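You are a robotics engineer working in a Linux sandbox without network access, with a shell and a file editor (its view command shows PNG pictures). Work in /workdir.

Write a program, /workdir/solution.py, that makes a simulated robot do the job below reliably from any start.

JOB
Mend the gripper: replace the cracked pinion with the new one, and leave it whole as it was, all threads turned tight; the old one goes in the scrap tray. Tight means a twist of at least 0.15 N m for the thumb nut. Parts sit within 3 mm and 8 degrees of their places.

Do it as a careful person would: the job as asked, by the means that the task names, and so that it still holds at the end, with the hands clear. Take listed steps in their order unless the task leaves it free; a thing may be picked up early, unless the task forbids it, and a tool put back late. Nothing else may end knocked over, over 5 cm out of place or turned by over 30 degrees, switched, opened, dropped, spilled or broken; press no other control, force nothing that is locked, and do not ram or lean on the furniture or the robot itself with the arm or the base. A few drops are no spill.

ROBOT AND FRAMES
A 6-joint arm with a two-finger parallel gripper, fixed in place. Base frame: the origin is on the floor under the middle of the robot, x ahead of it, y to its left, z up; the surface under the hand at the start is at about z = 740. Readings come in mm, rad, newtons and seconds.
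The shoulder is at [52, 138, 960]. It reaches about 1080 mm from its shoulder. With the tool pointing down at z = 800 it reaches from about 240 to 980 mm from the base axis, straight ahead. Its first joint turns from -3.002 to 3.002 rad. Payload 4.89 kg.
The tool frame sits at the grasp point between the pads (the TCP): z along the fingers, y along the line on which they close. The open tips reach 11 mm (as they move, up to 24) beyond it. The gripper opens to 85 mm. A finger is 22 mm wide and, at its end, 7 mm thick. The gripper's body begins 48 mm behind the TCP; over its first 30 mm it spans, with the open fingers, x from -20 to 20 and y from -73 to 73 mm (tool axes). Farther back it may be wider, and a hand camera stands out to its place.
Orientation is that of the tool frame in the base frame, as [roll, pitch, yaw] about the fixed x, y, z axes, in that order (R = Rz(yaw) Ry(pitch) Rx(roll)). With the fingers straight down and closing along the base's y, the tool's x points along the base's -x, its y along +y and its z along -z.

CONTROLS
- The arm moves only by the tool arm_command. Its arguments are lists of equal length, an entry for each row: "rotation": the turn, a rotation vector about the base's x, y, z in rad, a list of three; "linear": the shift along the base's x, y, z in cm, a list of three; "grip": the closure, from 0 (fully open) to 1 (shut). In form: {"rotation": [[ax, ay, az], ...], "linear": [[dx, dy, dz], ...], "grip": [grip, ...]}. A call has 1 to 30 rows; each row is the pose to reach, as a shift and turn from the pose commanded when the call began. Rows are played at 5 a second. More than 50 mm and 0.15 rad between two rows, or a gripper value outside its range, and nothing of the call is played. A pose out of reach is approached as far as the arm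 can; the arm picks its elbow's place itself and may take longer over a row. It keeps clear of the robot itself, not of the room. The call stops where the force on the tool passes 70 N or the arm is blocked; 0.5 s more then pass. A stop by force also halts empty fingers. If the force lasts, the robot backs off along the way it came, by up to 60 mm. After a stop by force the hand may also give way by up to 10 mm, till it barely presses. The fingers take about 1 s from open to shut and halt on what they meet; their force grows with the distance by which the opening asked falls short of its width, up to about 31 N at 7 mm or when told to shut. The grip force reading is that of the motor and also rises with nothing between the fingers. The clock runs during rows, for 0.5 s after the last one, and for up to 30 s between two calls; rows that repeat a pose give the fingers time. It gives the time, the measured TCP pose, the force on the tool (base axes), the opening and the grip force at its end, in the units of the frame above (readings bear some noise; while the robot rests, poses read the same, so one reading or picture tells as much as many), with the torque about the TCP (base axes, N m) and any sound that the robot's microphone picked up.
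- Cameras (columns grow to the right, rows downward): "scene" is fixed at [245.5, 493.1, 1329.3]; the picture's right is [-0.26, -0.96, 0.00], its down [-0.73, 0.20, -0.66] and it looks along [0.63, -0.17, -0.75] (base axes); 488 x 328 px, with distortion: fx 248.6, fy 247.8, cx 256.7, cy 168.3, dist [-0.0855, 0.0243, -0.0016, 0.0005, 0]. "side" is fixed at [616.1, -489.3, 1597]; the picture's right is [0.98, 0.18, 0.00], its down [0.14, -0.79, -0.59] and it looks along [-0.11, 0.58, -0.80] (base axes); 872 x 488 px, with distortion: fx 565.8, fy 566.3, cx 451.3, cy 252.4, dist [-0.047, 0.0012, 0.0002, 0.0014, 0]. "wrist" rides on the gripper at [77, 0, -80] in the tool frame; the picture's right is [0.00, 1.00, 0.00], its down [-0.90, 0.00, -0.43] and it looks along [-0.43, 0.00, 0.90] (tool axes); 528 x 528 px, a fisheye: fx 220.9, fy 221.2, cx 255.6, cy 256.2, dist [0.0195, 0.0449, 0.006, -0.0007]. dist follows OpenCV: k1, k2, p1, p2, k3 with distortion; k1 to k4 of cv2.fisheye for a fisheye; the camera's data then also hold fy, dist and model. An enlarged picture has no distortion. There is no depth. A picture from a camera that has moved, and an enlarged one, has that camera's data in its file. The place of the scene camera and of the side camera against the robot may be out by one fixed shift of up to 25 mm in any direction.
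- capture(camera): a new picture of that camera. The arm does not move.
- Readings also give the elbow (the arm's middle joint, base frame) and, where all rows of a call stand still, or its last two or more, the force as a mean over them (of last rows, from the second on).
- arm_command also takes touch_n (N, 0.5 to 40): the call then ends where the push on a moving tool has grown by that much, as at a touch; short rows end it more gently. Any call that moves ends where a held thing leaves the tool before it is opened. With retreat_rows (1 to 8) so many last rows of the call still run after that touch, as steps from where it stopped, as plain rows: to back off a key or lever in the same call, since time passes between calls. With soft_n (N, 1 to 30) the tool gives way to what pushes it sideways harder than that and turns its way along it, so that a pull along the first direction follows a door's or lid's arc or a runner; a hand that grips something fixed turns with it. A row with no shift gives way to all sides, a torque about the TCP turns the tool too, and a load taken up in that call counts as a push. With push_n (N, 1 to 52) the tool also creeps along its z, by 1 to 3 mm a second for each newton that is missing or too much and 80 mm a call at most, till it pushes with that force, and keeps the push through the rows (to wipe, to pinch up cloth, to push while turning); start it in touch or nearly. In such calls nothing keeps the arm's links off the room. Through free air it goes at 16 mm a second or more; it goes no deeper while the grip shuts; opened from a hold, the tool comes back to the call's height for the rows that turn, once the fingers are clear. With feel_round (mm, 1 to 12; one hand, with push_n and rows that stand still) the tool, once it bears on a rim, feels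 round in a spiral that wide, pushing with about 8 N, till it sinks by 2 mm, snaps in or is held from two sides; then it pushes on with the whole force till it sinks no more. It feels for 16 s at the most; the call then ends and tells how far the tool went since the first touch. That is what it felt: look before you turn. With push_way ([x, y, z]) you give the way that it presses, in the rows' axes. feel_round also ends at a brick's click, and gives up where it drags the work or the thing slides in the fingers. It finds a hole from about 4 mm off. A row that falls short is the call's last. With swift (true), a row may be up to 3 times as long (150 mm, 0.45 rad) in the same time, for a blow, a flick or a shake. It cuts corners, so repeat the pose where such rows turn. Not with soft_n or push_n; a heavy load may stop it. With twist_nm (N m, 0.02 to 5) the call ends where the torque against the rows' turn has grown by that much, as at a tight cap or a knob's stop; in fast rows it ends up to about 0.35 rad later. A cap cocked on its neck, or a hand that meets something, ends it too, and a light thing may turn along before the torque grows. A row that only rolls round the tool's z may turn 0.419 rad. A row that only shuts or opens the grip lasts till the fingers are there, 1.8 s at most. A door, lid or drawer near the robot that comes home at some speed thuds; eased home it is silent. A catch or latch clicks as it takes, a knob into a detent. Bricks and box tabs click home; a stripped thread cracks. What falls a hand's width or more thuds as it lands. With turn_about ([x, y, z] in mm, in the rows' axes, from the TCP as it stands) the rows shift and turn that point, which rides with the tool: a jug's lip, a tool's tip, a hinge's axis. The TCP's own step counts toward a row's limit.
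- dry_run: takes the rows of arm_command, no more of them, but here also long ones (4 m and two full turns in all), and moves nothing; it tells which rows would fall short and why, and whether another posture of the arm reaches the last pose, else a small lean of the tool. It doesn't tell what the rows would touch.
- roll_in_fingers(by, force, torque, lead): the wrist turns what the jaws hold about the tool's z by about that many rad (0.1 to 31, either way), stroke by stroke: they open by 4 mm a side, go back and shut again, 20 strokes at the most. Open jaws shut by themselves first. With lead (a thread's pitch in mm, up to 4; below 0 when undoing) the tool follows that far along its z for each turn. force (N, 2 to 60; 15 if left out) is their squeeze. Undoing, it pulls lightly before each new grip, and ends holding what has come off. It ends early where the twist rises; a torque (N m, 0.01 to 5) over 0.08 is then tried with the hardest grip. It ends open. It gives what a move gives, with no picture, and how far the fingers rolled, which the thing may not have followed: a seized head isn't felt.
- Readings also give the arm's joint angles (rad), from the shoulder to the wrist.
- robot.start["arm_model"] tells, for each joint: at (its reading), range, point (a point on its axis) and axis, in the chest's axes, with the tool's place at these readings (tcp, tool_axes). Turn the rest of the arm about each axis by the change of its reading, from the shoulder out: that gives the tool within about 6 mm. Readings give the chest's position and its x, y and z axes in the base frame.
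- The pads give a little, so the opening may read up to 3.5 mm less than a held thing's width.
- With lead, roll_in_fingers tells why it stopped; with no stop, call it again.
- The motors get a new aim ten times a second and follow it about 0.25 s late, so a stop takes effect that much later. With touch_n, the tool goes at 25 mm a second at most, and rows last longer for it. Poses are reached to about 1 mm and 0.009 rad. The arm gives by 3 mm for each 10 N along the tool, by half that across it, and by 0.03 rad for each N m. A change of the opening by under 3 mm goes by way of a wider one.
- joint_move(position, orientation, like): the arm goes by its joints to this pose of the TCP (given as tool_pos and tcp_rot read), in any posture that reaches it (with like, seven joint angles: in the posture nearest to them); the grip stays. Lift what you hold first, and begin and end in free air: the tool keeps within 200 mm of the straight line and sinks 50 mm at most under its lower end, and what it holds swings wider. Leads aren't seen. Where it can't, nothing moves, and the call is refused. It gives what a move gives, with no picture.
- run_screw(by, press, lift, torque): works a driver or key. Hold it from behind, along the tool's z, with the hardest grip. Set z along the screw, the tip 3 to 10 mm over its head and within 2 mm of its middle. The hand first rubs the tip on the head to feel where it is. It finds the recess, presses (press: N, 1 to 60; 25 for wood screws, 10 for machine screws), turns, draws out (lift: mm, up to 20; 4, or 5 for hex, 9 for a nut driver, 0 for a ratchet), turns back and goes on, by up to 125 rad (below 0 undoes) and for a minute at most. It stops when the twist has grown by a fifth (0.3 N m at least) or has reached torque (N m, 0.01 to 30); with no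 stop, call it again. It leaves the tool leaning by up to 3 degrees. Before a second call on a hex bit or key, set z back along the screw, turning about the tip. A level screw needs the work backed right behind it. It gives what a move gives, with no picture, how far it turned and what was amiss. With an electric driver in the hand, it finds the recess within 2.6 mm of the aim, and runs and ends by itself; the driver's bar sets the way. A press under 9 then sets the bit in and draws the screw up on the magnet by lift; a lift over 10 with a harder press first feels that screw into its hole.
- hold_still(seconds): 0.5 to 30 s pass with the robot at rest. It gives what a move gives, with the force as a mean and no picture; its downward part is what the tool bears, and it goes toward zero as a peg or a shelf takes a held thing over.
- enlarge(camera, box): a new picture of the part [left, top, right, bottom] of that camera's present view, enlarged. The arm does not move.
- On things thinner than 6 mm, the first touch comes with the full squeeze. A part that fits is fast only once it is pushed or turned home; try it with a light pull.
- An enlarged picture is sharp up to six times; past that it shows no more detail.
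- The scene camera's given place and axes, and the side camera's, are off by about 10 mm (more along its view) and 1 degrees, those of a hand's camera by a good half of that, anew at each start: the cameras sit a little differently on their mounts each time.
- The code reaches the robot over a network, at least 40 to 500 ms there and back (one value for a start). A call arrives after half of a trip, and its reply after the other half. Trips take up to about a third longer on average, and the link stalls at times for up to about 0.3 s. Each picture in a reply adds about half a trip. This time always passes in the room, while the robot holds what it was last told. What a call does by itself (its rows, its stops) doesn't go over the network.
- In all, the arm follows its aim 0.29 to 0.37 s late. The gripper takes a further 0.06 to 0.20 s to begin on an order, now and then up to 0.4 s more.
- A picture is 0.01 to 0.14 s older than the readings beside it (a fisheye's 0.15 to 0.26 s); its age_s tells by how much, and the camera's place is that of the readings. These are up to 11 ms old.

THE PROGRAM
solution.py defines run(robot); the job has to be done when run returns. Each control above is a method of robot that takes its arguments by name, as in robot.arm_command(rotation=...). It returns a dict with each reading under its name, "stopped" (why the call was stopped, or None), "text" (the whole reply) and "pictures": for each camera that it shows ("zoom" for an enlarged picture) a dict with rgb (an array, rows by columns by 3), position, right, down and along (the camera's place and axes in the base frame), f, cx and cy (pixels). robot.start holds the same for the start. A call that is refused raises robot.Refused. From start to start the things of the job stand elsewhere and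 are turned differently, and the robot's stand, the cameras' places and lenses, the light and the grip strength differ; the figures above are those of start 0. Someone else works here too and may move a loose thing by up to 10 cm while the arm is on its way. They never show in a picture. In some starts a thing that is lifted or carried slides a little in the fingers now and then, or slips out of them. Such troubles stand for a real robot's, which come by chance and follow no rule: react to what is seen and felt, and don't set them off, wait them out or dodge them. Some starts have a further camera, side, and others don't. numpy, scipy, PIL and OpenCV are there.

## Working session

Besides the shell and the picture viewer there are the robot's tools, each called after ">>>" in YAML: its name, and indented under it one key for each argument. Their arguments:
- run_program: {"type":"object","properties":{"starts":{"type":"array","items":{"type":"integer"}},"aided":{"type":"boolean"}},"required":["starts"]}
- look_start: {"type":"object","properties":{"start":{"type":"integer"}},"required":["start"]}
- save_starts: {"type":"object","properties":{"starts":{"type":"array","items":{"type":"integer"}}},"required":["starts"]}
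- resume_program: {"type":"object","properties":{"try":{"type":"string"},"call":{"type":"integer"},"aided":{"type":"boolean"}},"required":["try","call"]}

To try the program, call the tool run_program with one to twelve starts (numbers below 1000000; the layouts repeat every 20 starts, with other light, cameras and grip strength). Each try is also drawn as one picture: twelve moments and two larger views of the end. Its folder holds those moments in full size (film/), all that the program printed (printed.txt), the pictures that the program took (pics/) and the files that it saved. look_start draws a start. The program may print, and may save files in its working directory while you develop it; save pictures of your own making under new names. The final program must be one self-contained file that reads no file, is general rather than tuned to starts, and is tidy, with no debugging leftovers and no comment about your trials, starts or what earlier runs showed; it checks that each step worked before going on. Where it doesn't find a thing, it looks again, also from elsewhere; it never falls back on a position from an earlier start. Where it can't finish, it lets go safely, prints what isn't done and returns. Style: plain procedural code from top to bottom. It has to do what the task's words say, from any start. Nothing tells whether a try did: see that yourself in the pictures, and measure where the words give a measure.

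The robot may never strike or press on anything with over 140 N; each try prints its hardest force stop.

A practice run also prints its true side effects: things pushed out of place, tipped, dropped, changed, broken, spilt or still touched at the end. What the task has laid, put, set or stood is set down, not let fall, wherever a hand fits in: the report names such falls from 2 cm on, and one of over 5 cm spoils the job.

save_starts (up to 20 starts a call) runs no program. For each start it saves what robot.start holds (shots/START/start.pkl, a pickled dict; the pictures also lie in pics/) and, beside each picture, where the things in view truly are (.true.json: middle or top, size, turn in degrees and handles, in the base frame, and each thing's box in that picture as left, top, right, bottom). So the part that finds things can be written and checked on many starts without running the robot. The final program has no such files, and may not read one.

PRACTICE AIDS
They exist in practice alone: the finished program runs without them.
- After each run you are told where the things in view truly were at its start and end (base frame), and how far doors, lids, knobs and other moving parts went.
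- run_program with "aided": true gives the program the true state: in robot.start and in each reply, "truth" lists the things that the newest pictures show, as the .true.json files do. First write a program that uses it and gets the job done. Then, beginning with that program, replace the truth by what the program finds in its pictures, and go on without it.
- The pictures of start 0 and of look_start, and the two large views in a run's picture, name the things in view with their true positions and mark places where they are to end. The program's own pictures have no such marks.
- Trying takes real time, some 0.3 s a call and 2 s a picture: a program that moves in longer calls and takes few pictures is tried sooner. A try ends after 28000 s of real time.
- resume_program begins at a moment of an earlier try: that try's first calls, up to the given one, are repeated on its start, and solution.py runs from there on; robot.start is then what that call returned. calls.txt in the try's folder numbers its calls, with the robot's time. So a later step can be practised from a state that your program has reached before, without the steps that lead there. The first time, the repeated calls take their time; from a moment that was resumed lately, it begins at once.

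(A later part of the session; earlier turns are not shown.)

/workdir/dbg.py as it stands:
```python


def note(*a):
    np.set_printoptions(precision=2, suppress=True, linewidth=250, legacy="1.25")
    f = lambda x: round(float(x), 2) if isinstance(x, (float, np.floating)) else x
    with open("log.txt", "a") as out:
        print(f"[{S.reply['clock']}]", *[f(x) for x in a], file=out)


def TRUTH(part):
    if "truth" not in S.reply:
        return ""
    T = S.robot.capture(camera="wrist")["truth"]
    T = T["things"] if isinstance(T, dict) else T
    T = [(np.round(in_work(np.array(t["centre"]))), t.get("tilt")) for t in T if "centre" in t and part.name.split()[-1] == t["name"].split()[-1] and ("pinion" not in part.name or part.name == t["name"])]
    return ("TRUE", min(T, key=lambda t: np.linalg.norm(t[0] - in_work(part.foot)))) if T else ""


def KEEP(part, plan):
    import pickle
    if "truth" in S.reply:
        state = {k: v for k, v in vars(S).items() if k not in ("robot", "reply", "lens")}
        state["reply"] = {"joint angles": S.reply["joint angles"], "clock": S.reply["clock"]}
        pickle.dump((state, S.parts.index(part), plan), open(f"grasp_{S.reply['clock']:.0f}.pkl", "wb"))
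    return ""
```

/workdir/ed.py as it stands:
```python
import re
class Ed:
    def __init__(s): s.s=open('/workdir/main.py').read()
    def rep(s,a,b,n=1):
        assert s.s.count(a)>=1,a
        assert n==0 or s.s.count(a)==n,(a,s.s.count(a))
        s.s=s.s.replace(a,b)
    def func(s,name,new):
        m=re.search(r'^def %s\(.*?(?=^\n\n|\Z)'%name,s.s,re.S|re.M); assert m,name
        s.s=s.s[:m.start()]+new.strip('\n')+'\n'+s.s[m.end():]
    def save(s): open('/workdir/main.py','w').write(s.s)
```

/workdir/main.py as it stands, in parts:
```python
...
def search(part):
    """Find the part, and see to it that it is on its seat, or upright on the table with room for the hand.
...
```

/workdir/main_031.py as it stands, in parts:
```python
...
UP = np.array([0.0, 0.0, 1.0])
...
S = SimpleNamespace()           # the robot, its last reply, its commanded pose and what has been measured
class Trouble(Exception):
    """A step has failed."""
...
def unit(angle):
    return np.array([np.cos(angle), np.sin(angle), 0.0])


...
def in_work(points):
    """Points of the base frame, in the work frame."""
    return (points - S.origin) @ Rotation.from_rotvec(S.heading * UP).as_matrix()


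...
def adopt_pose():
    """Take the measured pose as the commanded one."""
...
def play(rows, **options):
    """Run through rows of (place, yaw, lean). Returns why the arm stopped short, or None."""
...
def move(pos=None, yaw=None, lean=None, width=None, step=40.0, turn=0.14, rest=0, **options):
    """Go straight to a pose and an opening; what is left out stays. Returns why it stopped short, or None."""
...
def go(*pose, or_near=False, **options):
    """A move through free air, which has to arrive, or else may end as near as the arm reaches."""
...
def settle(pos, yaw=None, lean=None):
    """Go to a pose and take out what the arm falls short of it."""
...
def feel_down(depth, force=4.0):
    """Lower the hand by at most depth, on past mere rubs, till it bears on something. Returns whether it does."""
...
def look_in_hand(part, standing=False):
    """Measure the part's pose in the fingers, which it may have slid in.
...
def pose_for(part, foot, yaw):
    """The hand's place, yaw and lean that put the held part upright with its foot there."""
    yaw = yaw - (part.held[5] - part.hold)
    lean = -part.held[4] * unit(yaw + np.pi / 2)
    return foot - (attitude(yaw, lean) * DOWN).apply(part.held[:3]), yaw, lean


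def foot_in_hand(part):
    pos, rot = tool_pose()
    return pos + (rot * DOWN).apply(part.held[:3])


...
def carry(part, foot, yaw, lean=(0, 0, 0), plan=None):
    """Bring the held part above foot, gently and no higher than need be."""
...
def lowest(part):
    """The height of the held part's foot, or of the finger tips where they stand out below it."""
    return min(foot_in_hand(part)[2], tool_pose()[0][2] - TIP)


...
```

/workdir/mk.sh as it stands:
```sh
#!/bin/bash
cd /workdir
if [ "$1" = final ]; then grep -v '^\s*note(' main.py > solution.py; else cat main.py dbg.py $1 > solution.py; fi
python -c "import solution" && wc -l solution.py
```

```bash
cd /workdir && python - <<'EOF'
import glob,re,collections
for part in ["new pinion","spacer bush","bearing","bearing bridge","near thumb nut","far thumb nut"]:
    print("==",part); c=collections.Counter()
    for f in sorted(glob.glob("runs/0[23]*/log.txt")):
        if int(f[5:8])<22: continue
        L=[re.search(r"\[\s*(\S+)\s+(\S+)\s+(\S+)\s*\]",l.split(part)[1]).groups() for l in open(f) if re.search(r"slide %s (True|False)"%part,l)]
        if L: c[len(L)]+=1
        if len(L)>1: print(f[5:-8],[tuple(round(float(v),1) for v in g) for g in L])
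    print(c)
EOF
grep -n -A8 "^\[710" runs/032_start16/log.txt | cut -c1-260; grep -n -E " 7[23][0-9]\.[0-9]" runs/032_start16/calls.txt | cut -c1-200 | head -20
```

```text
== new pinion
022_start27 [(0.7, 0.1, 65.2), (-0.0, -0.0, 44.1)]
023_start14 [(-0.6, -0.1, 89.7), (0.5, 0.5, 43.1)]
028_start11 [(-0.0, 0.5, 66.0), (-0.1, 0.0, 44.8)]
028_start9 [(-0.2, -0.4, 89.6), (0.2, 0.1, 66.0), (0.3, 0.3, 66.4), (0.2, 0.1, 89.9), (0.9, 1.4, 43.1)]
029_start32 [(1.0, 1.0, 92.0), (-0.4, -0.4, 45.1)]
029_start34 [(0.2, 0.8, 64.9), (0.3, 0.9, 43.2)]
029_start35 [(-0.3, -0.1, 89.7), (0.9, 1.1, 52.6), (0.8, 1.1, 42.8)]
031_start51 [(0.4, 0.8, 91.0), (0.2, 0.4, 90.6), (0.9, 1.1, 90.9), (0.6, 0.6, 88.9), (-0.2, 0.1, 44.8)]
031_start54 [(0.4, -0.4, 90.5), (-0.5, 0.8, 90.1), (0.4, 0.7, 43.9)]
032_start3 [(0.0, 0.2, 66.3), (-0.1, 0.7, 66.0), (0.5, 1.1, 90.7), (-1.1, -0.2, 91.0), (-0.5, 0.7, 66.1), (0.8, -0.6, 91.2), (0.3, 0.2, 66.3), (0.1, 0.2, 44.7)]
Counter({1: 44, 2: 5, 5: 2, 3: 2, 8: 1})
== spacer bush
022_start27 [(0.2, -0.1, 91.8), (-0.3, -0.3, 69.0)]
022_start28 [(0.4, 0.2, 91.5), (-0.2, 0.2, 68.6)]
023_start16 [(-0.0, -0.1, 91.5), (0.0, 0.4, 69.7)]
031_start47 [(0.4, -0.0, 91.1), (0.2, 0.2, 68.8)]
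031_start50 [(-0.2, -0.0, 91.6), (-0.2, -0.1, 69.3)]
031_start51 [(-0.4, 0.3, 91.8), (0.1, 0.1, 68.9)]
Counter({1: 48, 2: 6})
== bearing
022_start29 [(-0.2, 0.1, 91.9), (1.3, 0.1, 91.4), (0.6, 0.4, 79.9)]
028_start7 [(0.1, 0.5, 91.2), (1.3, 0.6, 79.4)]
029_start32 [(-0.0, -0.0, 92.1), (0.1, 0.2, 81.2)]
029_start40 [(0.2, 0.5, 91.1), (0.3, 0.2, 80.3)]
029_start42 [(0.1, 0.1, 91.7), (1.2, 0.9, 89.7), (1.0, 1.2, 79.0)]
030_start13 [(-0.1, -0.5, 92.6), (0.5, -0.1, 92.7), (0.7, 0.6, 93.0), (0.3, 0.1, 80.9)]
030_start18 [(0.3, 0.2, 91.9), (-0.3, -0.3, 81.4)]
031_start46 [(0.0, 0.2, 92.0), (0.2, -0.4, 92.6), (0.2, 0.3, 92.0), (-1.3, -0.2, 92.6), (0.1, 0.7, 80.7)]
031_start51 [(-0.1, 0.7, 92.5), (-0.1, 0.2, 80.8)]
032_start17 [(-0.2, 0.1, 91.7), (-0.2, -0.1, 81.1)]
Counter({1: 44, 2: 6, 3: 2, 4: 1, 5: 1})
== bearing bridge
022_start27 [(-0.1, -0.8, 88.4), (-0.5, 0.1, 82.2)]
028_start3 [(0.0, 0.1, 100.1), (-0.1, -0.1, 82.4)]
029_start32 [(-0.1, 0.1, 88.7), (0.3, -0.4, 101.1), (-0.6, 0.5, 100.5), (-0.2, -0.8, 82.9)]
031_start44 [(0.1, 0.1, 101.3), (-0.3, -0.4, 81.9)]
Counter({1: 50, 2: 3, 4: 1})
== near thumb nut
022_start26 [(0.8, -51.5, 101.5), (0.3, -52.4, 94.3)]
Counter({1: 53, 2: 1})
== far thumb nut
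023_start14 [(0.0, 52.5, 100.4), (-0.1, 52.3, 93.7)]
Counter({1: 53, 2: 1})
98:[710.0] grasp spacer bush [ 92.51 -79.93   0.  ] 90.0 (array([ 37.78,   0.  , -44.69]), -7.125, 4) ('TRUE', (array([ 93., -80.,   9.]), 90)) 
99-[731.0] stop stopped in row 1: the force on the tool passed its limit at 70 N (the readings are from after the stop); the commanded pose is now the measured one [ 87.86 -85.17  40.47] 0.3 []
100-[731.0] TROUBLE the spacer bush slipped out of the fingers [ 87.86 -85.17  40.47]
101-[739.7]   blob [ 94.3  -81.54   0.  ] 1.43 0.31
102-[745.8]   fit spacer bush [ 93.78 -79.48   0.  ] tilt 0 yaw 0 0.24 [1.35 1.43]
103-[745.8]   fit spacer bush [ 92.59 -80.38   0.  ] tilt 90 yaw 38 0.6 [1.36 1.43]
104-[752.4] grasp spacer bush [ 92.59 -80.38   0.  ] 90.0 (array([ 37.72, -33.  ,  57.  ]), 0.0, 4) ('TRUE', (array([ 93., -80.,   9.]), 90)) 
105-[774.7] carry spacer bush 35 [[93, -80, 36], [39, -81, 51], [-15, -82, 36], [-69, -83, 36], [-123, -84, 38], [-173, -83, 36], [-227, -70, 36]]
106-[788.9] touch [-244.86  -69.83   22.37] [-0.3, -0.2, 1.1]
409:409 720.9 s arm_command
410:410 723.0 s arm_command
411:411 724.2 s arm_command
412:412 725.3 s arm_command
413:413 726.4 s arm_command
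414:414 727.5 s arm_command
415:415 729.2 s arm_command
416:416 731.0 s arm_command
417:417 734.7 s hold_still
418:418 737.0 s arm_command
419:419 739.7 s arm_command
```

```bash
cd /workdir; grep -l feel_round *.py; grep -A1 "INJECT spacer" runs/032_start0/log.txt | cut -c1-200; sed -n '/INJECT spacer/,$p' runs/032_start0/log.txt | cut -c1-160 | head -40
```

```text
[793.0] INJECT spacer bush [ 13.69 -31.37  93.  ]
[793.0]   lies ('TRUE', (array([ 37., -22.,  17.]), 90))
[793.0] INJECT spacer bush [ 13.69 -31.37  93.  ]
[793.0]   lies ('TRUE', (array([ 37., -22.,  17.]), 90))
[793.0] TROUBLE the spacer bush was let fall [ 13.69 -31.17 118.84]
[811.4]   fit spacer bush [-0.82 -1.28 69.  ] tilt 0 yaw 45 0.2 [0.05 0.57]
[811.4]   fit spacer bush [-41.37  16.31  55.  ] tilt 0 yaw 45 0.3 [-0.24 -0.21]
[811.4]   fit spacer bush [-48.25 -51.12   8.  ] tilt 0 yaw 45 0.43 [-0.26 -0.16]
[817.7]   blob [-15.19 217.34   0.  ] 0.56 -0.11
[834.8]   blob [183.13 163.73  -0.  ] 1.5 -0.1
[855.9] TROUBLE the spacer bush was not found [287.7  155.78 320.  ]
```

View /workdir/runs/032_start18/film.png

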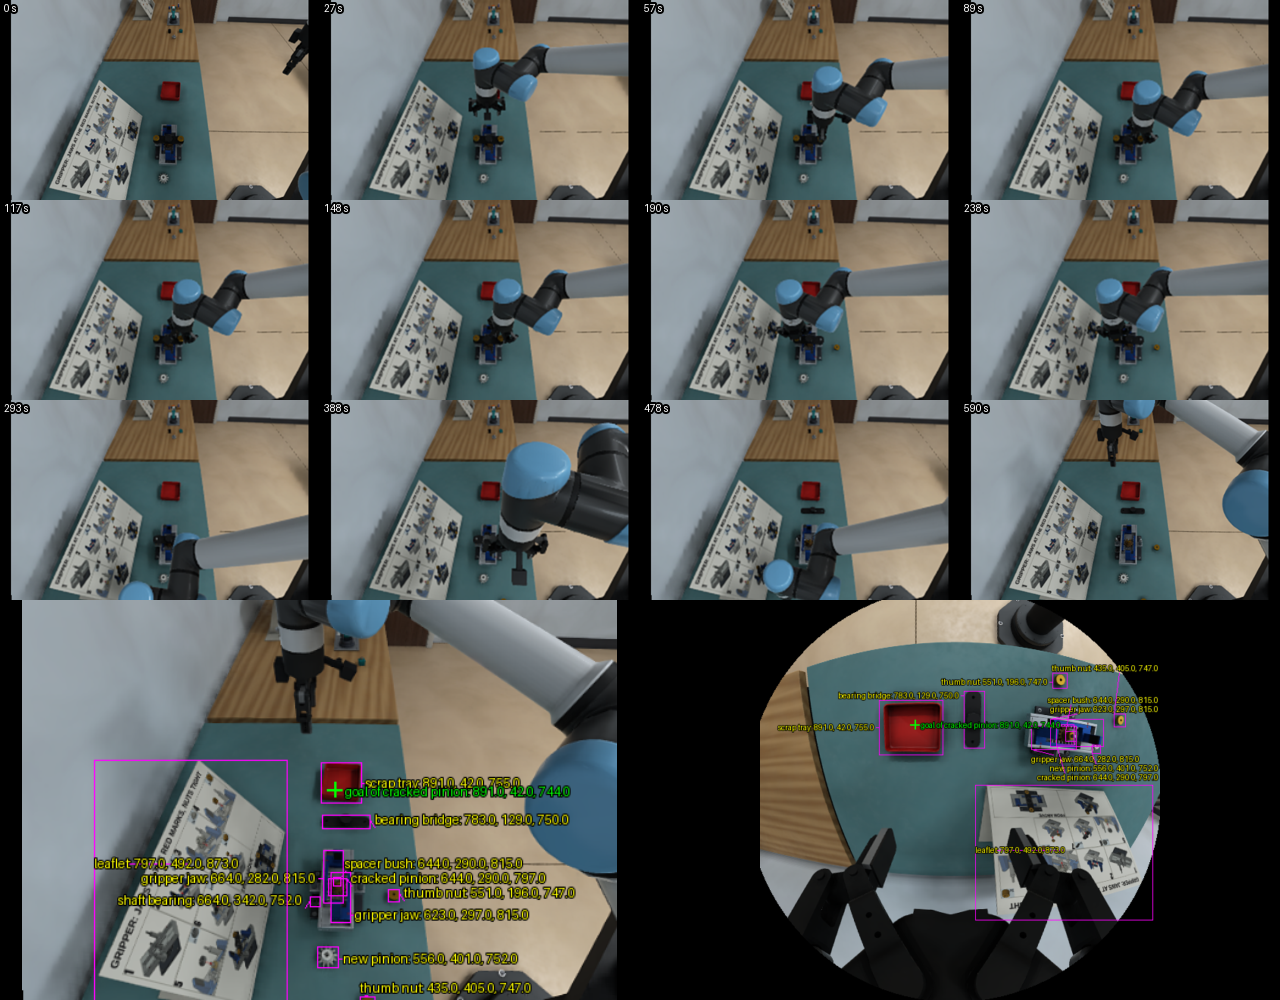

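```bash
cd /workdir
cat > exp_feel.py <<'EOF'


import os
RNG = np.random.default_rng(int.from_bytes(os.urandom(4), "little"))


def slide_on(part, height):
    yaw = S.heading + part.approach
    carry(part, part.seat, yaw)
    start = np.r_[part.seat[:2], S.origin[2] + part.post + 4]
    floor = part.seat[2] + height
    good = 0
    for k in range(9):
        look_in_hand(part)
        off = 1.3 * unit(RNG.uniform(0, 7)) * (k < 3)
        turn = RNG.choice([-0.06, 0.06]) * (k < 3) * (part.period == np.pi / 2)
        settle(*pose_for(part, start + off, yaw + turn))
        bears = feel_down(start[2] - floor + 8, 5)
        note("slide", part.name, bears, in_work(foot_in_hand(part)), S.reply["force"], "turn", turn)
        if bears and in_work(foot_in_hand(part))[2] > part.post - 5:
            t0 = S.reply["clock"]
            why = move(rest=2, push_n=8, feel_round=2.5)
            adopt_pose()
            note("FEEL", why, S.reply["clock"] - t0, in_work(foot_in_hand(part)), S.reply["force"], [l for l in S.reply["text"].splitlines() if "fe" in l and "touch" in l])
            bears = feel_down(foot_in_hand(part)[2] - floor + 8, 5)
            note("AFTER", bears, in_work(foot_in_hand(part)), S.reply["force"])
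        if bears and part.period == np.pi / 2 and lowest(part) > floor + 1.5 and in_work(foot_in_hand(part))[2] < part.post - 5:
            t0 = S.reply["clock"]
            why = play([(S.pos, S.yaw + 0.09 * np.sin(a), S.lean) for a in np.linspace(0, 2 * np.pi, 25)[1:]], push_n=4)
            adopt_pose()
            note("WIGGLE", why, S.reply["clock"] - t0, in_work(foot_in_hand(part)), S.reply["force"], S.reply["ft_torque"])
            bears = feel_down(foot_in_hand(part)[2] - floor + 8, 5)
            note("AFTER", bears, in_work(foot_in_hand(part)), S.reply["force"])
        if bears and lowest(part) < floor + 1.5 and (k >= 2 or part.threaded):
            return
        go(S.pos + (start[2] + 7 - foot_in_hand(part)[2]) * UP, step=4, rest=2)
    raise Trouble(f"the {part.name} does not go onto its place")
EOF
./mk.sh exp_feel.py
```

```text
1351 solution.py
```

>>> run_program:
  starts: [3,46,51,32]
  aided: true

```text
start 3: the program ran to its end; ended at 1098 s after 669 calls; force stops 0; side effects: none; picture: runs/033_start3/film.png
truly, at the start (base frame, mm): gripper jaw middle [658.0, 120.0, 815.0], turned -45.0 degrees; gripper jaw middle [700.0, 106.0, 815.0], turned 135.0 degrees; new pinion middle [386.0, 324.0, 752.0], turned 114.0 degrees; bearing bridge middle [679.0, 113.0, 832.0], turned -45.0 degrees; thumb nut middle [642.0, 76.0, 835.0], turned -45.0 degrees; thumb nut middle [716.0, 150.0, 835.0], turned -45.0 degrees; cracked pinion middle [679.0, 113.0, 797.0], turned -45.0 degrees; scrap top [926.0, -135.0, 744.0], turned -48.0 degrees
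truly, at the end (base frame, mm): gripper jaw middle [658.0, 120.0, 815.0], turned -45.0 degrees; gripper jaw middle [700.0, 106.0, 815.0], turned 135.0 degrees; new pinion middle [679.0, 113.0, 797.0], turned 131.0 degrees; bearing bridge middle [679.0, 114.0, 832.0], turned -45.0 degrees; thumb nut middle [642.0, 76.0, 835.0], turned -157.0 degrees; thumb nut middle [716.0, 150.0, 835.0], turned -159.0 degrees; cracked pinion middle [927.0, -136.0, 756.0], turned 0.0 degrees; scrap top [926.0, -135.0, 744.0], turned -48.0 degrees; scrap tray middle [926.0, -135.0, 755.0], turned -48.0 degrees
Done: the new pinion is in, both nuts are tight and the cracked pinion lies in the tray.

start 46: the program ran to its end; ended at 1199 s after 632 calls; force stops 0; side effects: none; picture: runs/033_start46/film.png
truly, at the start (base frame, mm): gripper jaw middle [658.0, 120.0, 815.0], turned -45.0 degrees; gripper jaw middle [700.0, 106.0, 815.0], turned 135.0 degrees; new pinion middle [572.0, 357.0, 752.0], turned 92.0 degrees; bearing bridge middle [679.0, 113.0, 832.0], turned -45.0 degrees; thumb nut middle [642.0, 76.0, 835.0], turned -45.0 degrees; thumb nut middle [716.0, 150.0, 835.0], turned -45.0 degrees; cracked pinion middle [679.0, 113.0, 797.0], turned -45.0 degrees; scrap top [926.0, -135.0, 744.0], turned -48.0 degrees; leaflet middle [934.0, 212.0, 873.0], turned -63.0 degrees
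truly, at the end (base frame, mm): gripper jaw middle [658.0, 120.0, 815.0], turned -45.0 degrees; gripper jaw middle [700.0, 106.0, 815.0], turned 135.0 degrees; new pinion middle [679.0, 113.0, 797.0], turned 139.0 degrees; bearing bridge middle [679.0, 114.0, 832.0], turned -45.0 degrees; thumb nut middle [642.0, 76.0, 835.0], turned -163.0 degrees; thumb nut middle [716.0, 150.0, 835.0], turned -159.0 degrees; cracked pinion middle [927.0, -135.0, 756.0], turned 0.0 degrees; scrap top [926.0, -135.0, 744.0], turned -48.0 degrees; scrap tray middle [926.0, -135.0, 755.0], turned -48.0 degrees; leaflet middle [934.0, 212.0, 873.0], turned -63.0 degrees
Done: the new pinion is in, both nuts are tight and the cracked pinion lies in the tray.

start 51: the program ran to its end; ended at 1121 s after 679 calls; force stops 0; side effects: none; picture: runs/033_start51/film.png
truly, at the start (base frame, mm): gripper jaw middle [587.0, 262.0, 815.0], turned -45.0 degrees; gripper jaw middle [629.0, 247.0, 815.0], turned 135.0 degrees; new pinion middle [393.0, 393.0, 752.0], turned -33.0 degrees; bearing bridge middle [608.0, 254.0, 832.0], turned -45.0 degrees; thumb nut middle [571.0, 218.0, 835.0], turned -45.0 degrees; thumb nut middle [645.0, 291.0, 835.0], turned -45.0 degrees; cracked pinion middle [608.0, 254.0, 797.0], turned -45.0 degrees; scrap top [856.0, 7.0, 744.0], turned -48.0 degrees
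truly, at the end (base frame, mm): gripper jaw middle [588.0, 261.0, 815.0], turned -45.0 degrees; gripper jaw middle [629.0, 248.0, 815.0], turned 135.0 degrees; new pinion middle [608.0, 254.0, 797.0], turned -42.0 degrees; bearing bridge middle [609.0, 254.0, 832.0], turned -45.0 degrees; thumb nut middle [571.0, 218.0, 835.0], turned -162.0 degrees; thumb nut middle [645.0, 291.0, 835.0], turned -160.0 degrees; cracked pinion middle [856.0, 7.0, 756.0], turned 0.0 degrees; scrap top [856.0, 7.0, 744.0], turned -48.0 degrees; scrap tray middle [856.0, 7.0, 755.0], turned -48.0 degrees; leaflet middle [860.0, 371.0, 873.0], turned -30.0 degrees
Trying again, as the far thumb nut is not between the fingers.
Done: the new pinion is in, both nuts are tight and the cracked pinion lies in the tray.

start 32: the program ran to its end; ended at 1013 s after 636 calls; force stops 0; side effects: none; picture: runs/033_start32/film.png
truly, at the start (base frame, mm): gripper jaw middle [552.0, 226.0, 815.0], turned -45.0 degrees; gripper jaw middle [594.0, 212.0, 815.0], turned 135.0 degrees; new pinion middle [405.0, 274.0, 752.0], turned 146.0 degrees; bearing bridge middle [573.0, 219.0, 832.0], turned -45.0 degrees; thumb nut middle [536.0, 182.0, 835.0], turned -45.0 degrees; thumb nut middle [610.0, 256.0, 835.0], turned -45.0 degrees; cracked pinion middle [573.0, 219.0, 797.0], turned -45.0 degrees; scrap top [820.0, -28.0, 744.0], turned -48.0 degrees
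truly, at the end (base frame, mm): gripper jaw middle [552.0, 226.0, 815.0], turned -45.0 degrees; gripper jaw middle [594.0, 212.0, 815.0], turned 135.0 degrees; new pinion middle [573.0, 219.0, 797.0], turned 138.0 degrees; bearing bridge middle [572.0, 219.0, 832.0], turned -45.0 degrees; thumb nut middle [536.0, 182.0, 835.0], turned -158.0 degrees; thumb nut middle [610.0, 256.0, 835.0], turned -161.0 degrees; cracked pinion middle [822.0, -29.0, 756.0], turned 0.0 degrees; scrap top [820.0, -28.0, 744.0], turned -48.0 degrees; scrap tray middle [820.0, -28.0, 755.0], turned -48.0 degrees; leaflet middle [882.0, 383.0, 873.0], turned -32.0 degrees
Done: the new pinion is in, both nuts are tight and the cracked pinion lies in the tray.
```

```bash
cd /workdir; for s in 3 46 51 32; do echo == $s; grep -E "slide|FEEL|AFTER|WIGGLE" runs/033_start$s/log.txt | sed -E 's/ +/ /g; s/^\[[0-9.]+\] //; s/the commanded pose is now the measured one//' | cut -c1-190; done | head -130
```

```text
== 3
slide new pinion True [-0.32 1.09 91.26] [-0.6, 0.3, 0.3] turn 0.06
FEEL stopped in row 3: it sank and bears again, or is held from two sides;  10.0 [ 0.34 0.16 44.86] [1.0, 0.0, 0.5] []
AFTER True [ 0.42 0.09 44.75] [0.5, 0.7, 0.0]
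slide new pinion True [-0. 0.47 66.34] [-0.4, -0.6, 0.0] turn -0.06
WIGGLE None 5.5 [ 0.16 0.33 58.14] [-1.9, 0.6, 2.1] [0.03, 0.11, 0.03]
AFTER True [ 0.06 0.22 53.14] [-1.0, -0.5, -0.2]
slide new pinion True [ 1.12 0.2 91.24] [-0.4, 0.4, 1.0] turn -0.06
FEEL stopped in row 3: it sank and bears again, or is held from two sides;  6.8 [ 0.17 0.26 44.94] [0.1, 0.1, -0.5] []
AFTER True [ 0.17 0.26 44.94] [0.7, 0.0, -0.2]
slide spacer bush True [ 0.08 0.01 68.83] [3.7, -1.3, -0.6] turn -0.0
slide spacer bush True [-0.12 1.71 92.11] [-0.7, -0.5, 0.0] turn -0.0
FEEL stopped in row 3: it sank and bears again, or is held from two sides;  4.7 [ 0.13 0.4 68.61] [0.2, -0.4, 1.4] []
AFTER True [ 0.06 0.33 68.61] [0.5, -0.4, 0.7]
slide spacer bush True [-0.15 0.01 72.18] [4.5, -1.3, -1.6] turn 0.0
slide spacer bush True [ 0.04 0.51 68.68] [-0.5, -0.1, 1.3] turn 0.0
slide bearing True [ 0.16 0.95 92.46] [-1.1, -0.9, 0.9] turn -0.0
FEEL stopped in row 3: it sank and bears again, or is held from two sides;  4.4 [-0.11 0.07 81.26] [-0.9, -0.5, 1.0] []
AFTER True [-0.04 0.14 81.26] [0.1, 0.5, 0.6]
slide bearing True [ 0.27 0.89 80.62] [-1.3, -3.6, 1.3] turn 0.0
slide bearing True [ 1.29 0.64 91.72] [0.1, 1.1, -0.7] turn -0.0
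FEEL stopped in row 3: it sank and bears again, or is held from two sides;  3.7 [ 0.5 0.19 80.72] [-0.4, 1.1, 1.1] []
AFTER True [ 0.58 0.26 80.72] [-0.9, 0.3, 0.3]
slide bearing bridge True [ 0.5 -0.95 82.48] [0.5, 0.8, 0.9] turn 0.0
slide bearing bridge True [ 0. -1.05 81.64] [3.1, -0.2, -0.2] turn 0.0
slide bearing bridge True [ 0.34 0.2 87.36] [-0.6, -0.9, 0.4] turn -0.0
slide bearing bridge True [-0.04 0.38 81.86] [-0.5, -0.3, 0.3] turn -0.0
slide near thumb nut True [ 0.23 -51.08 101.23] [-0.9, -0.7, 0.1] turn -0.0
FEEL stopped in row 3: it sank and bears again, or is held from two sides;  2.5 [ 0.04 -52.11 94.23] [0.1, -0.2, -0.3] []
AFTER True [ 0.1 -52.2 94.23] [0.5, 0.2, 1.2]
slide far thumb nut True [ 0.79 51. 101.07] [0.5, 0.8, -0.1] turn -0.0
FEEL stopped in row 3: it sank and bears again, or is held from two sides;  3.5 [-0.17 52.04 93.67] [0.3, -0.5, 0.8] []
AFTER True [-0.17 52.04 93.67] [0.1, 0.8, 0.7]
== 46
slide new pinion True [-0.64 -0.43 90.15] [0.9, -0.5, -0.1] turn -0.06
FEEL stopped in row 3: it sank and bears again, or is held from two sides;  7.2 [ 0.69 0.16 43.64] [-0.7, 0.2, 0.9] []
AFTER True [ 0.74 0.21 43.64] [-0.2, -0.1, 0.5]
slide new pinion True [ 0.64 0.82 43.7 ] [-0.3, -0.5, 0.5] turn 0.06
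slide new pinion True [ 0.49 0.56 65.16] [0.3, -0.1, 0.6] turn 0.06
WIGGLE None 5.7 [ 0.67 0.61 47.16] [0.3, -0.3, 0.7] [0.0, 0.04, 0.02]
AFTER True [ 0.53 0.47 43.96] [0.2, -0.2, 1.0]
slide spacer bush True [-0.18 0.11 68.64] [0.6, -0.5, 0.6] turn -0.0
slide spacer bush True [ 0.69 0.1 71.48] [4.0, 3.4, -1.6] turn -0.0
slide spacer bush True [ 0.32 0.61 68.34] [2.4, -4.1, -0.4] turn 0.0
slide bearing True [ 0.13 -0.56 81.6 ] [0.1, 3.6, 0.5] turn -0.0
slide bearing True [ 0.63 1.04 91.88] [-0.2, -0.2, -0.8] turn -0.0
FEEL stopped in row 3: it sank and bears again, or is held from two sides;  6.5 [ 0.06 -0.02 80.98] [-0.4, -0.1, 0.4] []
AFTER True [ 0.06 -0.02 80.88] [1.3, 0.4, 0.7]
slide bearing True [ 0.25 -0.37 81.26] [0.9, 3.4, 1.0] turn 0.0
slide bearing bridge True [ 1.94 0.28 101.9 ] [-0.9, -0.2, 0.3] turn 0.0
FEEL stopped in row 3: it sank and bears again, or is held from two sides;  4.3 [ 0.72 -0.53 82.7 ] [-0.6, -0.6, 0.3] []
AFTER True [ 0.7 -0.46 82.7 ] [0.9, -0.5, 0.9]
slide bearing bridge True [ -0.35 0.17 101.77] [0.2, -0.7, 0.5] turn 0.0
FEEL stopped in row 3: it sank and bears again, or is held from two sides;  3.8 [-0.06 -0.53 83.27] [-1.4, -1.0, 1.9] []
AFTER True [-0.02 -0.53 83.27] [0.1, -1.0, 0.7]
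slide bearing bridge True [-0.33 0.03 82.55] [-1.2, -2.7, 1.0] turn -0.0
slide near thumb nut True [ 0.37 -52.67 94.27] [3.7, -0.7, -0.2] turn -0.0
slide far thumb nut True [ 0.09 52.1 93.91] [-2.3, -3.3, 0.1] turn 0.0
== 51
slide new pinion True [-0.1 0.22 44.4 ] [2.2, 3.9, 0.6] turn 0.06
slide new pinion True [ 0.08 -0.14 65.95] [0.1, 1.1, 0.9] turn 0.06
WIGGLE None 5.6 [ 0.1 0.01 57.55] [1.9, 2.8, -0.4] [0.11, -0.07, -0.02]
AFTER True [-0.23 0.04 44.55] [0.1, 3.6, 1.2]
slide new pinion True [-0.49 1.36 90.66] [-0.6, -1.1, 0.8] turn 0.06
FEEL stopped in row 3: it sank and bears again, or is held from two sides;  6.9 [ 0.2 0.52 44.47] [0.6, 0.6, 2.2] []
AFTER True [ 0.17 0.55 44.48] [0.3, -0.8, 1.0]
slide spacer bush True [-0.36 -0.32 69.22] [0.0, 0.7, -0.2] turn -0.0
slide spacer bush True [ 0.39 1.58 92.31] [-1.0, 1.0, -0.2] turn 0.0
FEEL stopped in row 3: it sank and bears again, or is held from two sides;  6.0 [-0.17 0.26 68.71] [0.5, 0.5, 1.3] []
AFTER True [-0.1 0.33 68.71] [0.4, -0.5, 0.8]
slide spacer bush True [-0.9 -0.21 91.96] [2.5, 0.6, 0.2] turn 0.0
FEEL stopped in row 3: it sank and bears again, or is held from two sides;  5.3 [ 0.21 0.69 68.36] [-0.6, 0.2, 0.6] []
AFTER True [ 0.21 0.69 68.36] [-0.1, 0.2, 0.5]
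slide bearing True [ 1.56 1.96 92.26] [-0.4, -0.2, 0.3] turn -0.0
FEEL stopped in row 3: it sank and bears again, or is held from two sides;  4.6 [-0.06 0.26 86.26] [1.0, -0.7, 0.8] []
AFTER True [-0.06 0.26 86.16] [-0.4, 0.7, 0.2]
slide bearing True [-0.85 0.35 91.85] [1.2, 0.3, -0.4] turn 0.0
FEEL stopped in row 3: it sank and bears again, or is held from two sides;  7.0 [ 1.02 0.82 79.82] [1.2, 1.1, 0.7] []
AFTER True [ 1.13 0.85 79.72] [1.0, -0.1, 0.8]
slide bearing True [ 0.29 0.33 81.46] [4.4, 0.4, -1.4] turn -0.0
slide bearing bridge True [ 0.37 -0.38 82.65] [-3.6, -0.4, 0.9] turn -0.0
slide bearing bridge True [ 0.47 0.42 101.21] [-0.3, 1.2, -0.1] turn 0.0
FEEL stopped in row 3: it sank and bears again, or is held from two sides;  4.2 [-0.52 -0.52 82.41] [-0.2, 0.9, 1.8] []
AFTER True [-0.1 -0.52 82.41] [1.1, 0.4, 1.1]
slide bearing bridge True [ 0.49 -0.37 85.07] [-4.0, 2.7, 0.7] turn 0.0
slide bearing bridge True [ 0.02 0.09 80.61] [-1.1, 0.6, 0.7] turn -0.0
slide near thumb nut True [ 0.76 -51.38 101.41] [-0.1, 0.7, -0.5] turn -0.0
FEEL stopped in row 3: it sank and bears again, or is held from two sides;  2.9 [ 0.13 -52.19 94.11] [-0.3, -0.3, 1.7] []
AFTER True [ 0.13 -52.19 94.11] [-0.2, -0.1, 0.3]
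slide far thumb nut True [ -0.54 53.18 100.44] [-0.3, -1.0, -0.6] turn -0.0
FEEL stopped in row 3: it sank and bears again, or is held from two sides;  2.6 [-0.11 52.43 93.54] [0.3, -0.6, 1.0] []
AFTER True [-0.11 52.43 93.44] [1.0, 0.4, 0.7]
== 32
slide new pinion True [ 0.34 0.57 91.28] [-0.2, 0.1, 0.8] turn -0.06
FEEL stopped in row 3: it sank and bears again, or is held from two sides;  7.7 [-0.54 -0.05 45.27] [1.0, -0.2, 1.1] []
AFTER True [-0.54 -0.05 45.27] [-0.3, -0.3, -0.1]
slide new pinion True [-0.76 0.1 44.8 ] [0.9, -0.9, 0.7] turn -0.06
slide new pinion True [-0.14 0.33 66.76] [-0.1, 0.0, 0.5] turn 0.06
WIGGLE None 5.5 [-0.54 0.09 62.66] [-2.6, -0.5, 1.2] [-0.02, 0.14, -0.02]
AFTER True [-0.57 -0.15 45.16] [-4.5, 2.5, 1.4]
slide spacer bush True [-1.09 1.33 91.72] [0.1, -1.0, -0.6] turn -0.0
FEEL stopped in row 3: it sank and bears again, or is held from two sides;  5.3 [ 0.01 0.59 68.62] [0.4, -0.6, 0.1] []
AFTER True [ 0.08 0.66 68.62] [0.3, 0.0, 0.1]
slide spacer bush True [ 0.56 0.72 91.55] [0.3, 0.5, 0.7] turn -0.0
FEEL stopped in row 3: it sank and bears again, or is held from two sides;  4.1 [ 0.07 0.51 68.54] [0.3, -0.7, 0.3] []
AFTER True [-0. 0.44 68.54] [0.0, -0.2, 0.3]
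slide spacer bush True [-0.25 -0.03 68.66] [-0.4, 0.0, 1.3] turn -0.0
slide bearing True [-0.22 0.79 91.55] [0.1, -0.2, -0.7] turn 0.0
FEEL stopped in row 3: it sank and bears again, or is held from two sides;  7.0 [-0.34 0.19 81.24] [-0.3, 0.9, 0.9] []
AFTER True [-0.42 0.12 81.24] [0.0, -0.8, -0.1]
slide bearing True [-0.44 0.03 81. ] [3.4, 1.0, -0.5] turn -0.0
slide bearing True [ 1.07 -1.45 92.68] [0.8, -0.1, -0.5] turn 0.0
FEEL stopped in row 3: it sank and bears again, or is held from two sides;  4.0 [-0.2 0.25 80.78] [-0.3, 0.0, 0.5] []
AFTER True [-0.07 0.27 80.78] [0.1, 0.3, 1.0]
slide bearing bridge True [-0.51 0.02 81.35] [3.6, -0.1, -0.8] turn 0.0
slide bearing bridge True [-0.38 0.5 81.67] [-0.1, -0.3, 0.5] turn -0.0
slide bearing bridge True [-0.56 0.12 81.28] [0.6, 0.9, 0.7] turn -0.0
slide near thumb nut True [ 0.39 -52.37 100.97] [-0.1, -0.7, 0.6] turn 0.0
FEEL None 18.1 [ -0.31 -52.62 93.77] [-4.2, -12.9, 7.5] []
AFTER True [ -0.25 -52.42 93.67] [-0.3, -0.2, -0.4]
slide far thumb nut True [-0.39 52.01 93.71] [-3.9, -1.1, 0.5] turn -0.0
```

```bash
cd /workdir && python - <<'EOF'
from ed import Ed
e=Ed()
e.func("slide_on",'''
def slide_on(part, height):
    """Lower the held part over its shaft or studs till its foot bears at that height over its seat.

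    Where it bears higher up, the hand feels round for the way in.
    """
    yaw, floor = S.heading + part.approach, part.seat[2] + height
    start = np.r_[part.seat[:2], S.origin[2] + part.post + 4]
    carry(part, part.seat, yaw)
    for turn in (0, 0, 0.03, -0.03, 0.05, -0.05):
        look_in_hand(part)
        settle(*pose_for(part, start, yaw + turn * (part.period == np.pi / 2)))
        bears = feel_down(start[2] - floor + 8, 5)
        note("slide", part.name, bears, in_work(foot_in_hand(part)), S.reply["force"])
        if bears and lowest(part) > floor + 1.5:
            move(rest=2, push_n=8, feel_round=2.5)
            note("FEEL", S.reply["stopped"], in_work(foot_in_hand(part)), S.reply["force"])
            adopt_pose()
            bears = feel_down(foot_in_hand(part)[2] - floor + 8, 5)
            note("AFTER", bears, in_work(foot_in_hand(part)), S.reply["force"])
        if bears and lowest(part) < floor + 1.5:
            return
        go(S.pos + (start[2] + 7 - foot_in_hand(part)[2]) * UP, step=8, rest=2)
    raise Trouble(f"the {part.name} does not go onto its place")
''')
e.save()
EOF
cat > exp_feel2.py <<'EOF'


import os
RNG = np.random.default_rng(int.from_bytes(os.urandom(4), "little"))
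real_slide, real_pose_for, real_carry = slide_on, pose_for, carry
ERR = []


def pose_for(part, foot, yaw):
    if ERR:
        ERR.clear()
        if part.period == np.pi / 2:
            foot, yaw = foot + 0.5 * unit(RNG.uniform(0, 7)), yaw + RNG.choice([-0.06, 0.06])
        else:
            foot = foot + 1.3 * unit(RNG.uniform(0, 7))
    return real_pose_for(part, foot, yaw)


def slide_on(part, height):
    global carry
    n = 4 if part.period == np.pi / 2 else 3 if part.period else 1
    for k in range(n):
        ERR[:] = [1]
        note("slide ---")
        real_slide(part, height)
        if k < n - 1:
            go(S.pos + (S.origin[2] + part.post + 11 - foot_in_hand(part)[2]) * UP, step=8, rest=2)
EOF
./mk.sh exp_feel2.py
```

```text
1349 solution.py
```

>>> run_program:
  starts: [4,7,9,14]
  aided: true

```text
start 4: the program ran to its end; ended at 1082 s after 614 calls; force stops 0; side effects: none; picture: runs/034_start4/film.png
truly, at the start (base frame, mm): gripper jaw middle [729.0, 191.0, 815.0], turned -45.0 degrees; gripper jaw middle [770.0, 177.0, 815.0], turned 135.0 degrees; new pinion middle [706.0, 378.0, 752.0], turned -166.0 degrees; bearing bridge middle [750.0, 184.0, 832.0], turned -45.0 degrees; thumb nut middle [713.0, 147.0, 835.0], turned -45.0 degrees; thumb nut middle [786.0, 221.0, 835.0], turned -45.0 degrees; cracked pinion middle [750.0, 184.0, 797.0], turned -45.0 degrees; scrap top [997.0, -64.0, 744.0], turned -48.0 degrees
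truly, at the end (base frame, mm): gripper jaw middle [729.0, 191.0, 815.0], turned -45.0 degrees; gripper jaw middle [770.0, 177.0, 815.0], turned 135.0 degrees; new pinion middle [750.0, 184.0, 797.0], turned -131.0 degrees; bearing bridge middle [749.0, 184.0, 832.0], turned -45.0 degrees; thumb nut middle [713.0, 147.0, 835.0], turned -158.0 degrees; thumb nut middle [786.0, 221.0, 835.0], turned -158.0 degrees; cracked pinion middle [974.0, -57.0, 756.0], turned -4.0 degrees; scrap top [997.0, -64.0, 744.0], turned -48.0 degrees; scrap tray middle [997.0, -64.0, 755.0], turned -48.0 degrees
Done: the new pinion is in, both nuts are tight and the cracked pinion lies in the tray.

start 7: the program ran to its end; ended at 1079 s after 626 calls; force stops 0; side effects: none; picture: runs/034_start7/film.png
truly, at the start (base frame, mm): gripper jaw middle [481.0, 227.0, 815.0], turned -45.0 degrees; gripper jaw middle [523.0, 212.0, 815.0], turned 135.0 degrees; new pinion middle [359.0, 393.0, 752.0], turned 44.0 degrees; bearing bridge middle [502.0, 219.0, 832.0], turned -45.0 degrees; thumb nut middle [465.0, 182.0, 835.0], turned -45.0 degrees; thumb nut middle [539.0, 256.0, 835.0], turned -45.0 degrees; cracked pinion middle [502.0, 219.0, 797.0], turned -45.0 degrees; scrap top [750.0, -28.0, 744.0], turned -48.0 degrees; scrap tray middle [750.0, -28.0, 755.0], turned -48.0 degrees
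truly, at the end (base frame, mm): gripper jaw middle [481.0, 226.0, 815.0], turned -45.0 degrees; gripper jaw middle [523.0, 212.0, 815.0], turned 135.0 degrees; new pinion middle [502.0, 219.0, 797.0], turned 47.0 degrees; bearing bridge middle [502.0, 219.0, 832.0], turned -45.0 degrees; thumb nut middle [465.0, 182.0, 835.0], turned -161.0 degrees; thumb nut middle [539.0, 256.0, 835.0], turned -161.0 degrees; cracked pinion middle [750.0, -29.0, 756.0], turned 0.0 degrees; scrap top [750.0, -28.0, 744.0], turned -48.0 degrees; scrap tray middle [750.0, -28.0, 755.0], turned -48.0 degrees
Done: the new pinion is in, both nuts are tight and the cracked pinion lies in the tray.

start 9: the program ran to its end; ended at 990 s after 601 calls; force stops 0; side effects: none; picture: runs/034_start9/film.png
truly, at the start (base frame, mm): gripper jaw middle [517.0, 120.0, 815.0], turned -45.0 degrees; gripper jaw middle [558.0, 106.0, 815.0], turned 135.0 degrees; new pinion middle [294.0, 365.0, 752.0], turned 48.0 degrees; bearing bridge middle [537.0, 113.0, 832.0], turned -45.0 degrees; thumb nut middle [501.0, 76.0, 835.0], turned -45.0 degrees; thumb nut middle [574.0, 150.0, 835.0], turned -45.0 degrees; cracked pinion middle [537.0, 113.0, 797.0], turned -45.0 degrees; scrap top [785.0, -135.0, 744.0], turned -48.0 degrees
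truly, at the end (base frame, mm): gripper jaw middle [517.0, 120.0, 815.0], turned -45.0 degrees; gripper jaw middle [558.0, 106.0, 815.0], turned 135.0 degrees; new pinion middle [537.0, 113.0, 797.0], turned 48.0 degrees; bearing bridge middle [537.0, 113.0, 832.0], turned -45.0 degrees; thumb nut middle [501.0, 76.0, 835.0], turned -164.0 degrees; thumb nut middle [574.0, 150.0, 835.0], turned -158.0 degrees; cracked pinion middle [786.0, -135.0, 756.0], turned 0.0 degrees; scrap top [785.0, -135.0, 744.0], turned -48.0 degrees; scrap tray middle [785.0, -135.0, 755.0], turned -48.0 degrees; leaflet middle [748.0, 246.0, 873.0], turned -59.0 degrees
Done: the new pinion is in, both nuts are tight and the cracked pinion lies in the tray.

start 14: the program ran to its end; ended at 985 s after 615 calls; force stops 0; side effects: none; picture: runs/034_start14/film.png
truly, at the start (base frame, mm): gripper jaw middle [481.0, 156.0, 815.0], turned -45.0 degrees; gripper jaw middle [523.0, 141.0, 815.0], turned 135.0 degrees; new pinion middle [308.0, 147.0, 752.0], turned -93.0 degrees; bearing bridge middle [502.0, 148.0, 832.0], turned -45.0 degrees; thumb nut middle [465.0, 112.0, 835.0], turned -45.0 degrees; thumb nut middle [539.0, 185.0, 835.0], turned -45.0 degrees; cracked pinion middle [502.0, 148.0, 797.0], turned -45.0 degrees; scrap top [750.0, -99.0, 744.0], turned -48.0 degrees
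truly, at the end (base frame, mm): gripper jaw middle [481.0, 156.0, 815.0], turned -45.0 degrees; gripper jaw middle [523.0, 141.0, 815.0], turned 135.0 degrees; new pinion middle [502.0, 148.0, 797.0], turned -138.0 degrees; bearing bridge middle [502.0, 148.0, 832.0], turned -45.0 degrees; thumb nut middle [465.0, 112.0, 835.0], turned -160.0 degrees; thumb nut middle [539.0, 185.0, 835.0], turned -161.0 degrees; cracked pinion middle [751.0, -99.0, 756.0], turned 0.0 degrees; scrap top [750.0, -99.0, 744.0], turned -48.0 degrees; scrap tray middle [750.0, -99.0, 755.0], turned -48.0 degrees
Done: the new pinion is in, both nuts are tight and the cracked pinion lies in the tray.
```

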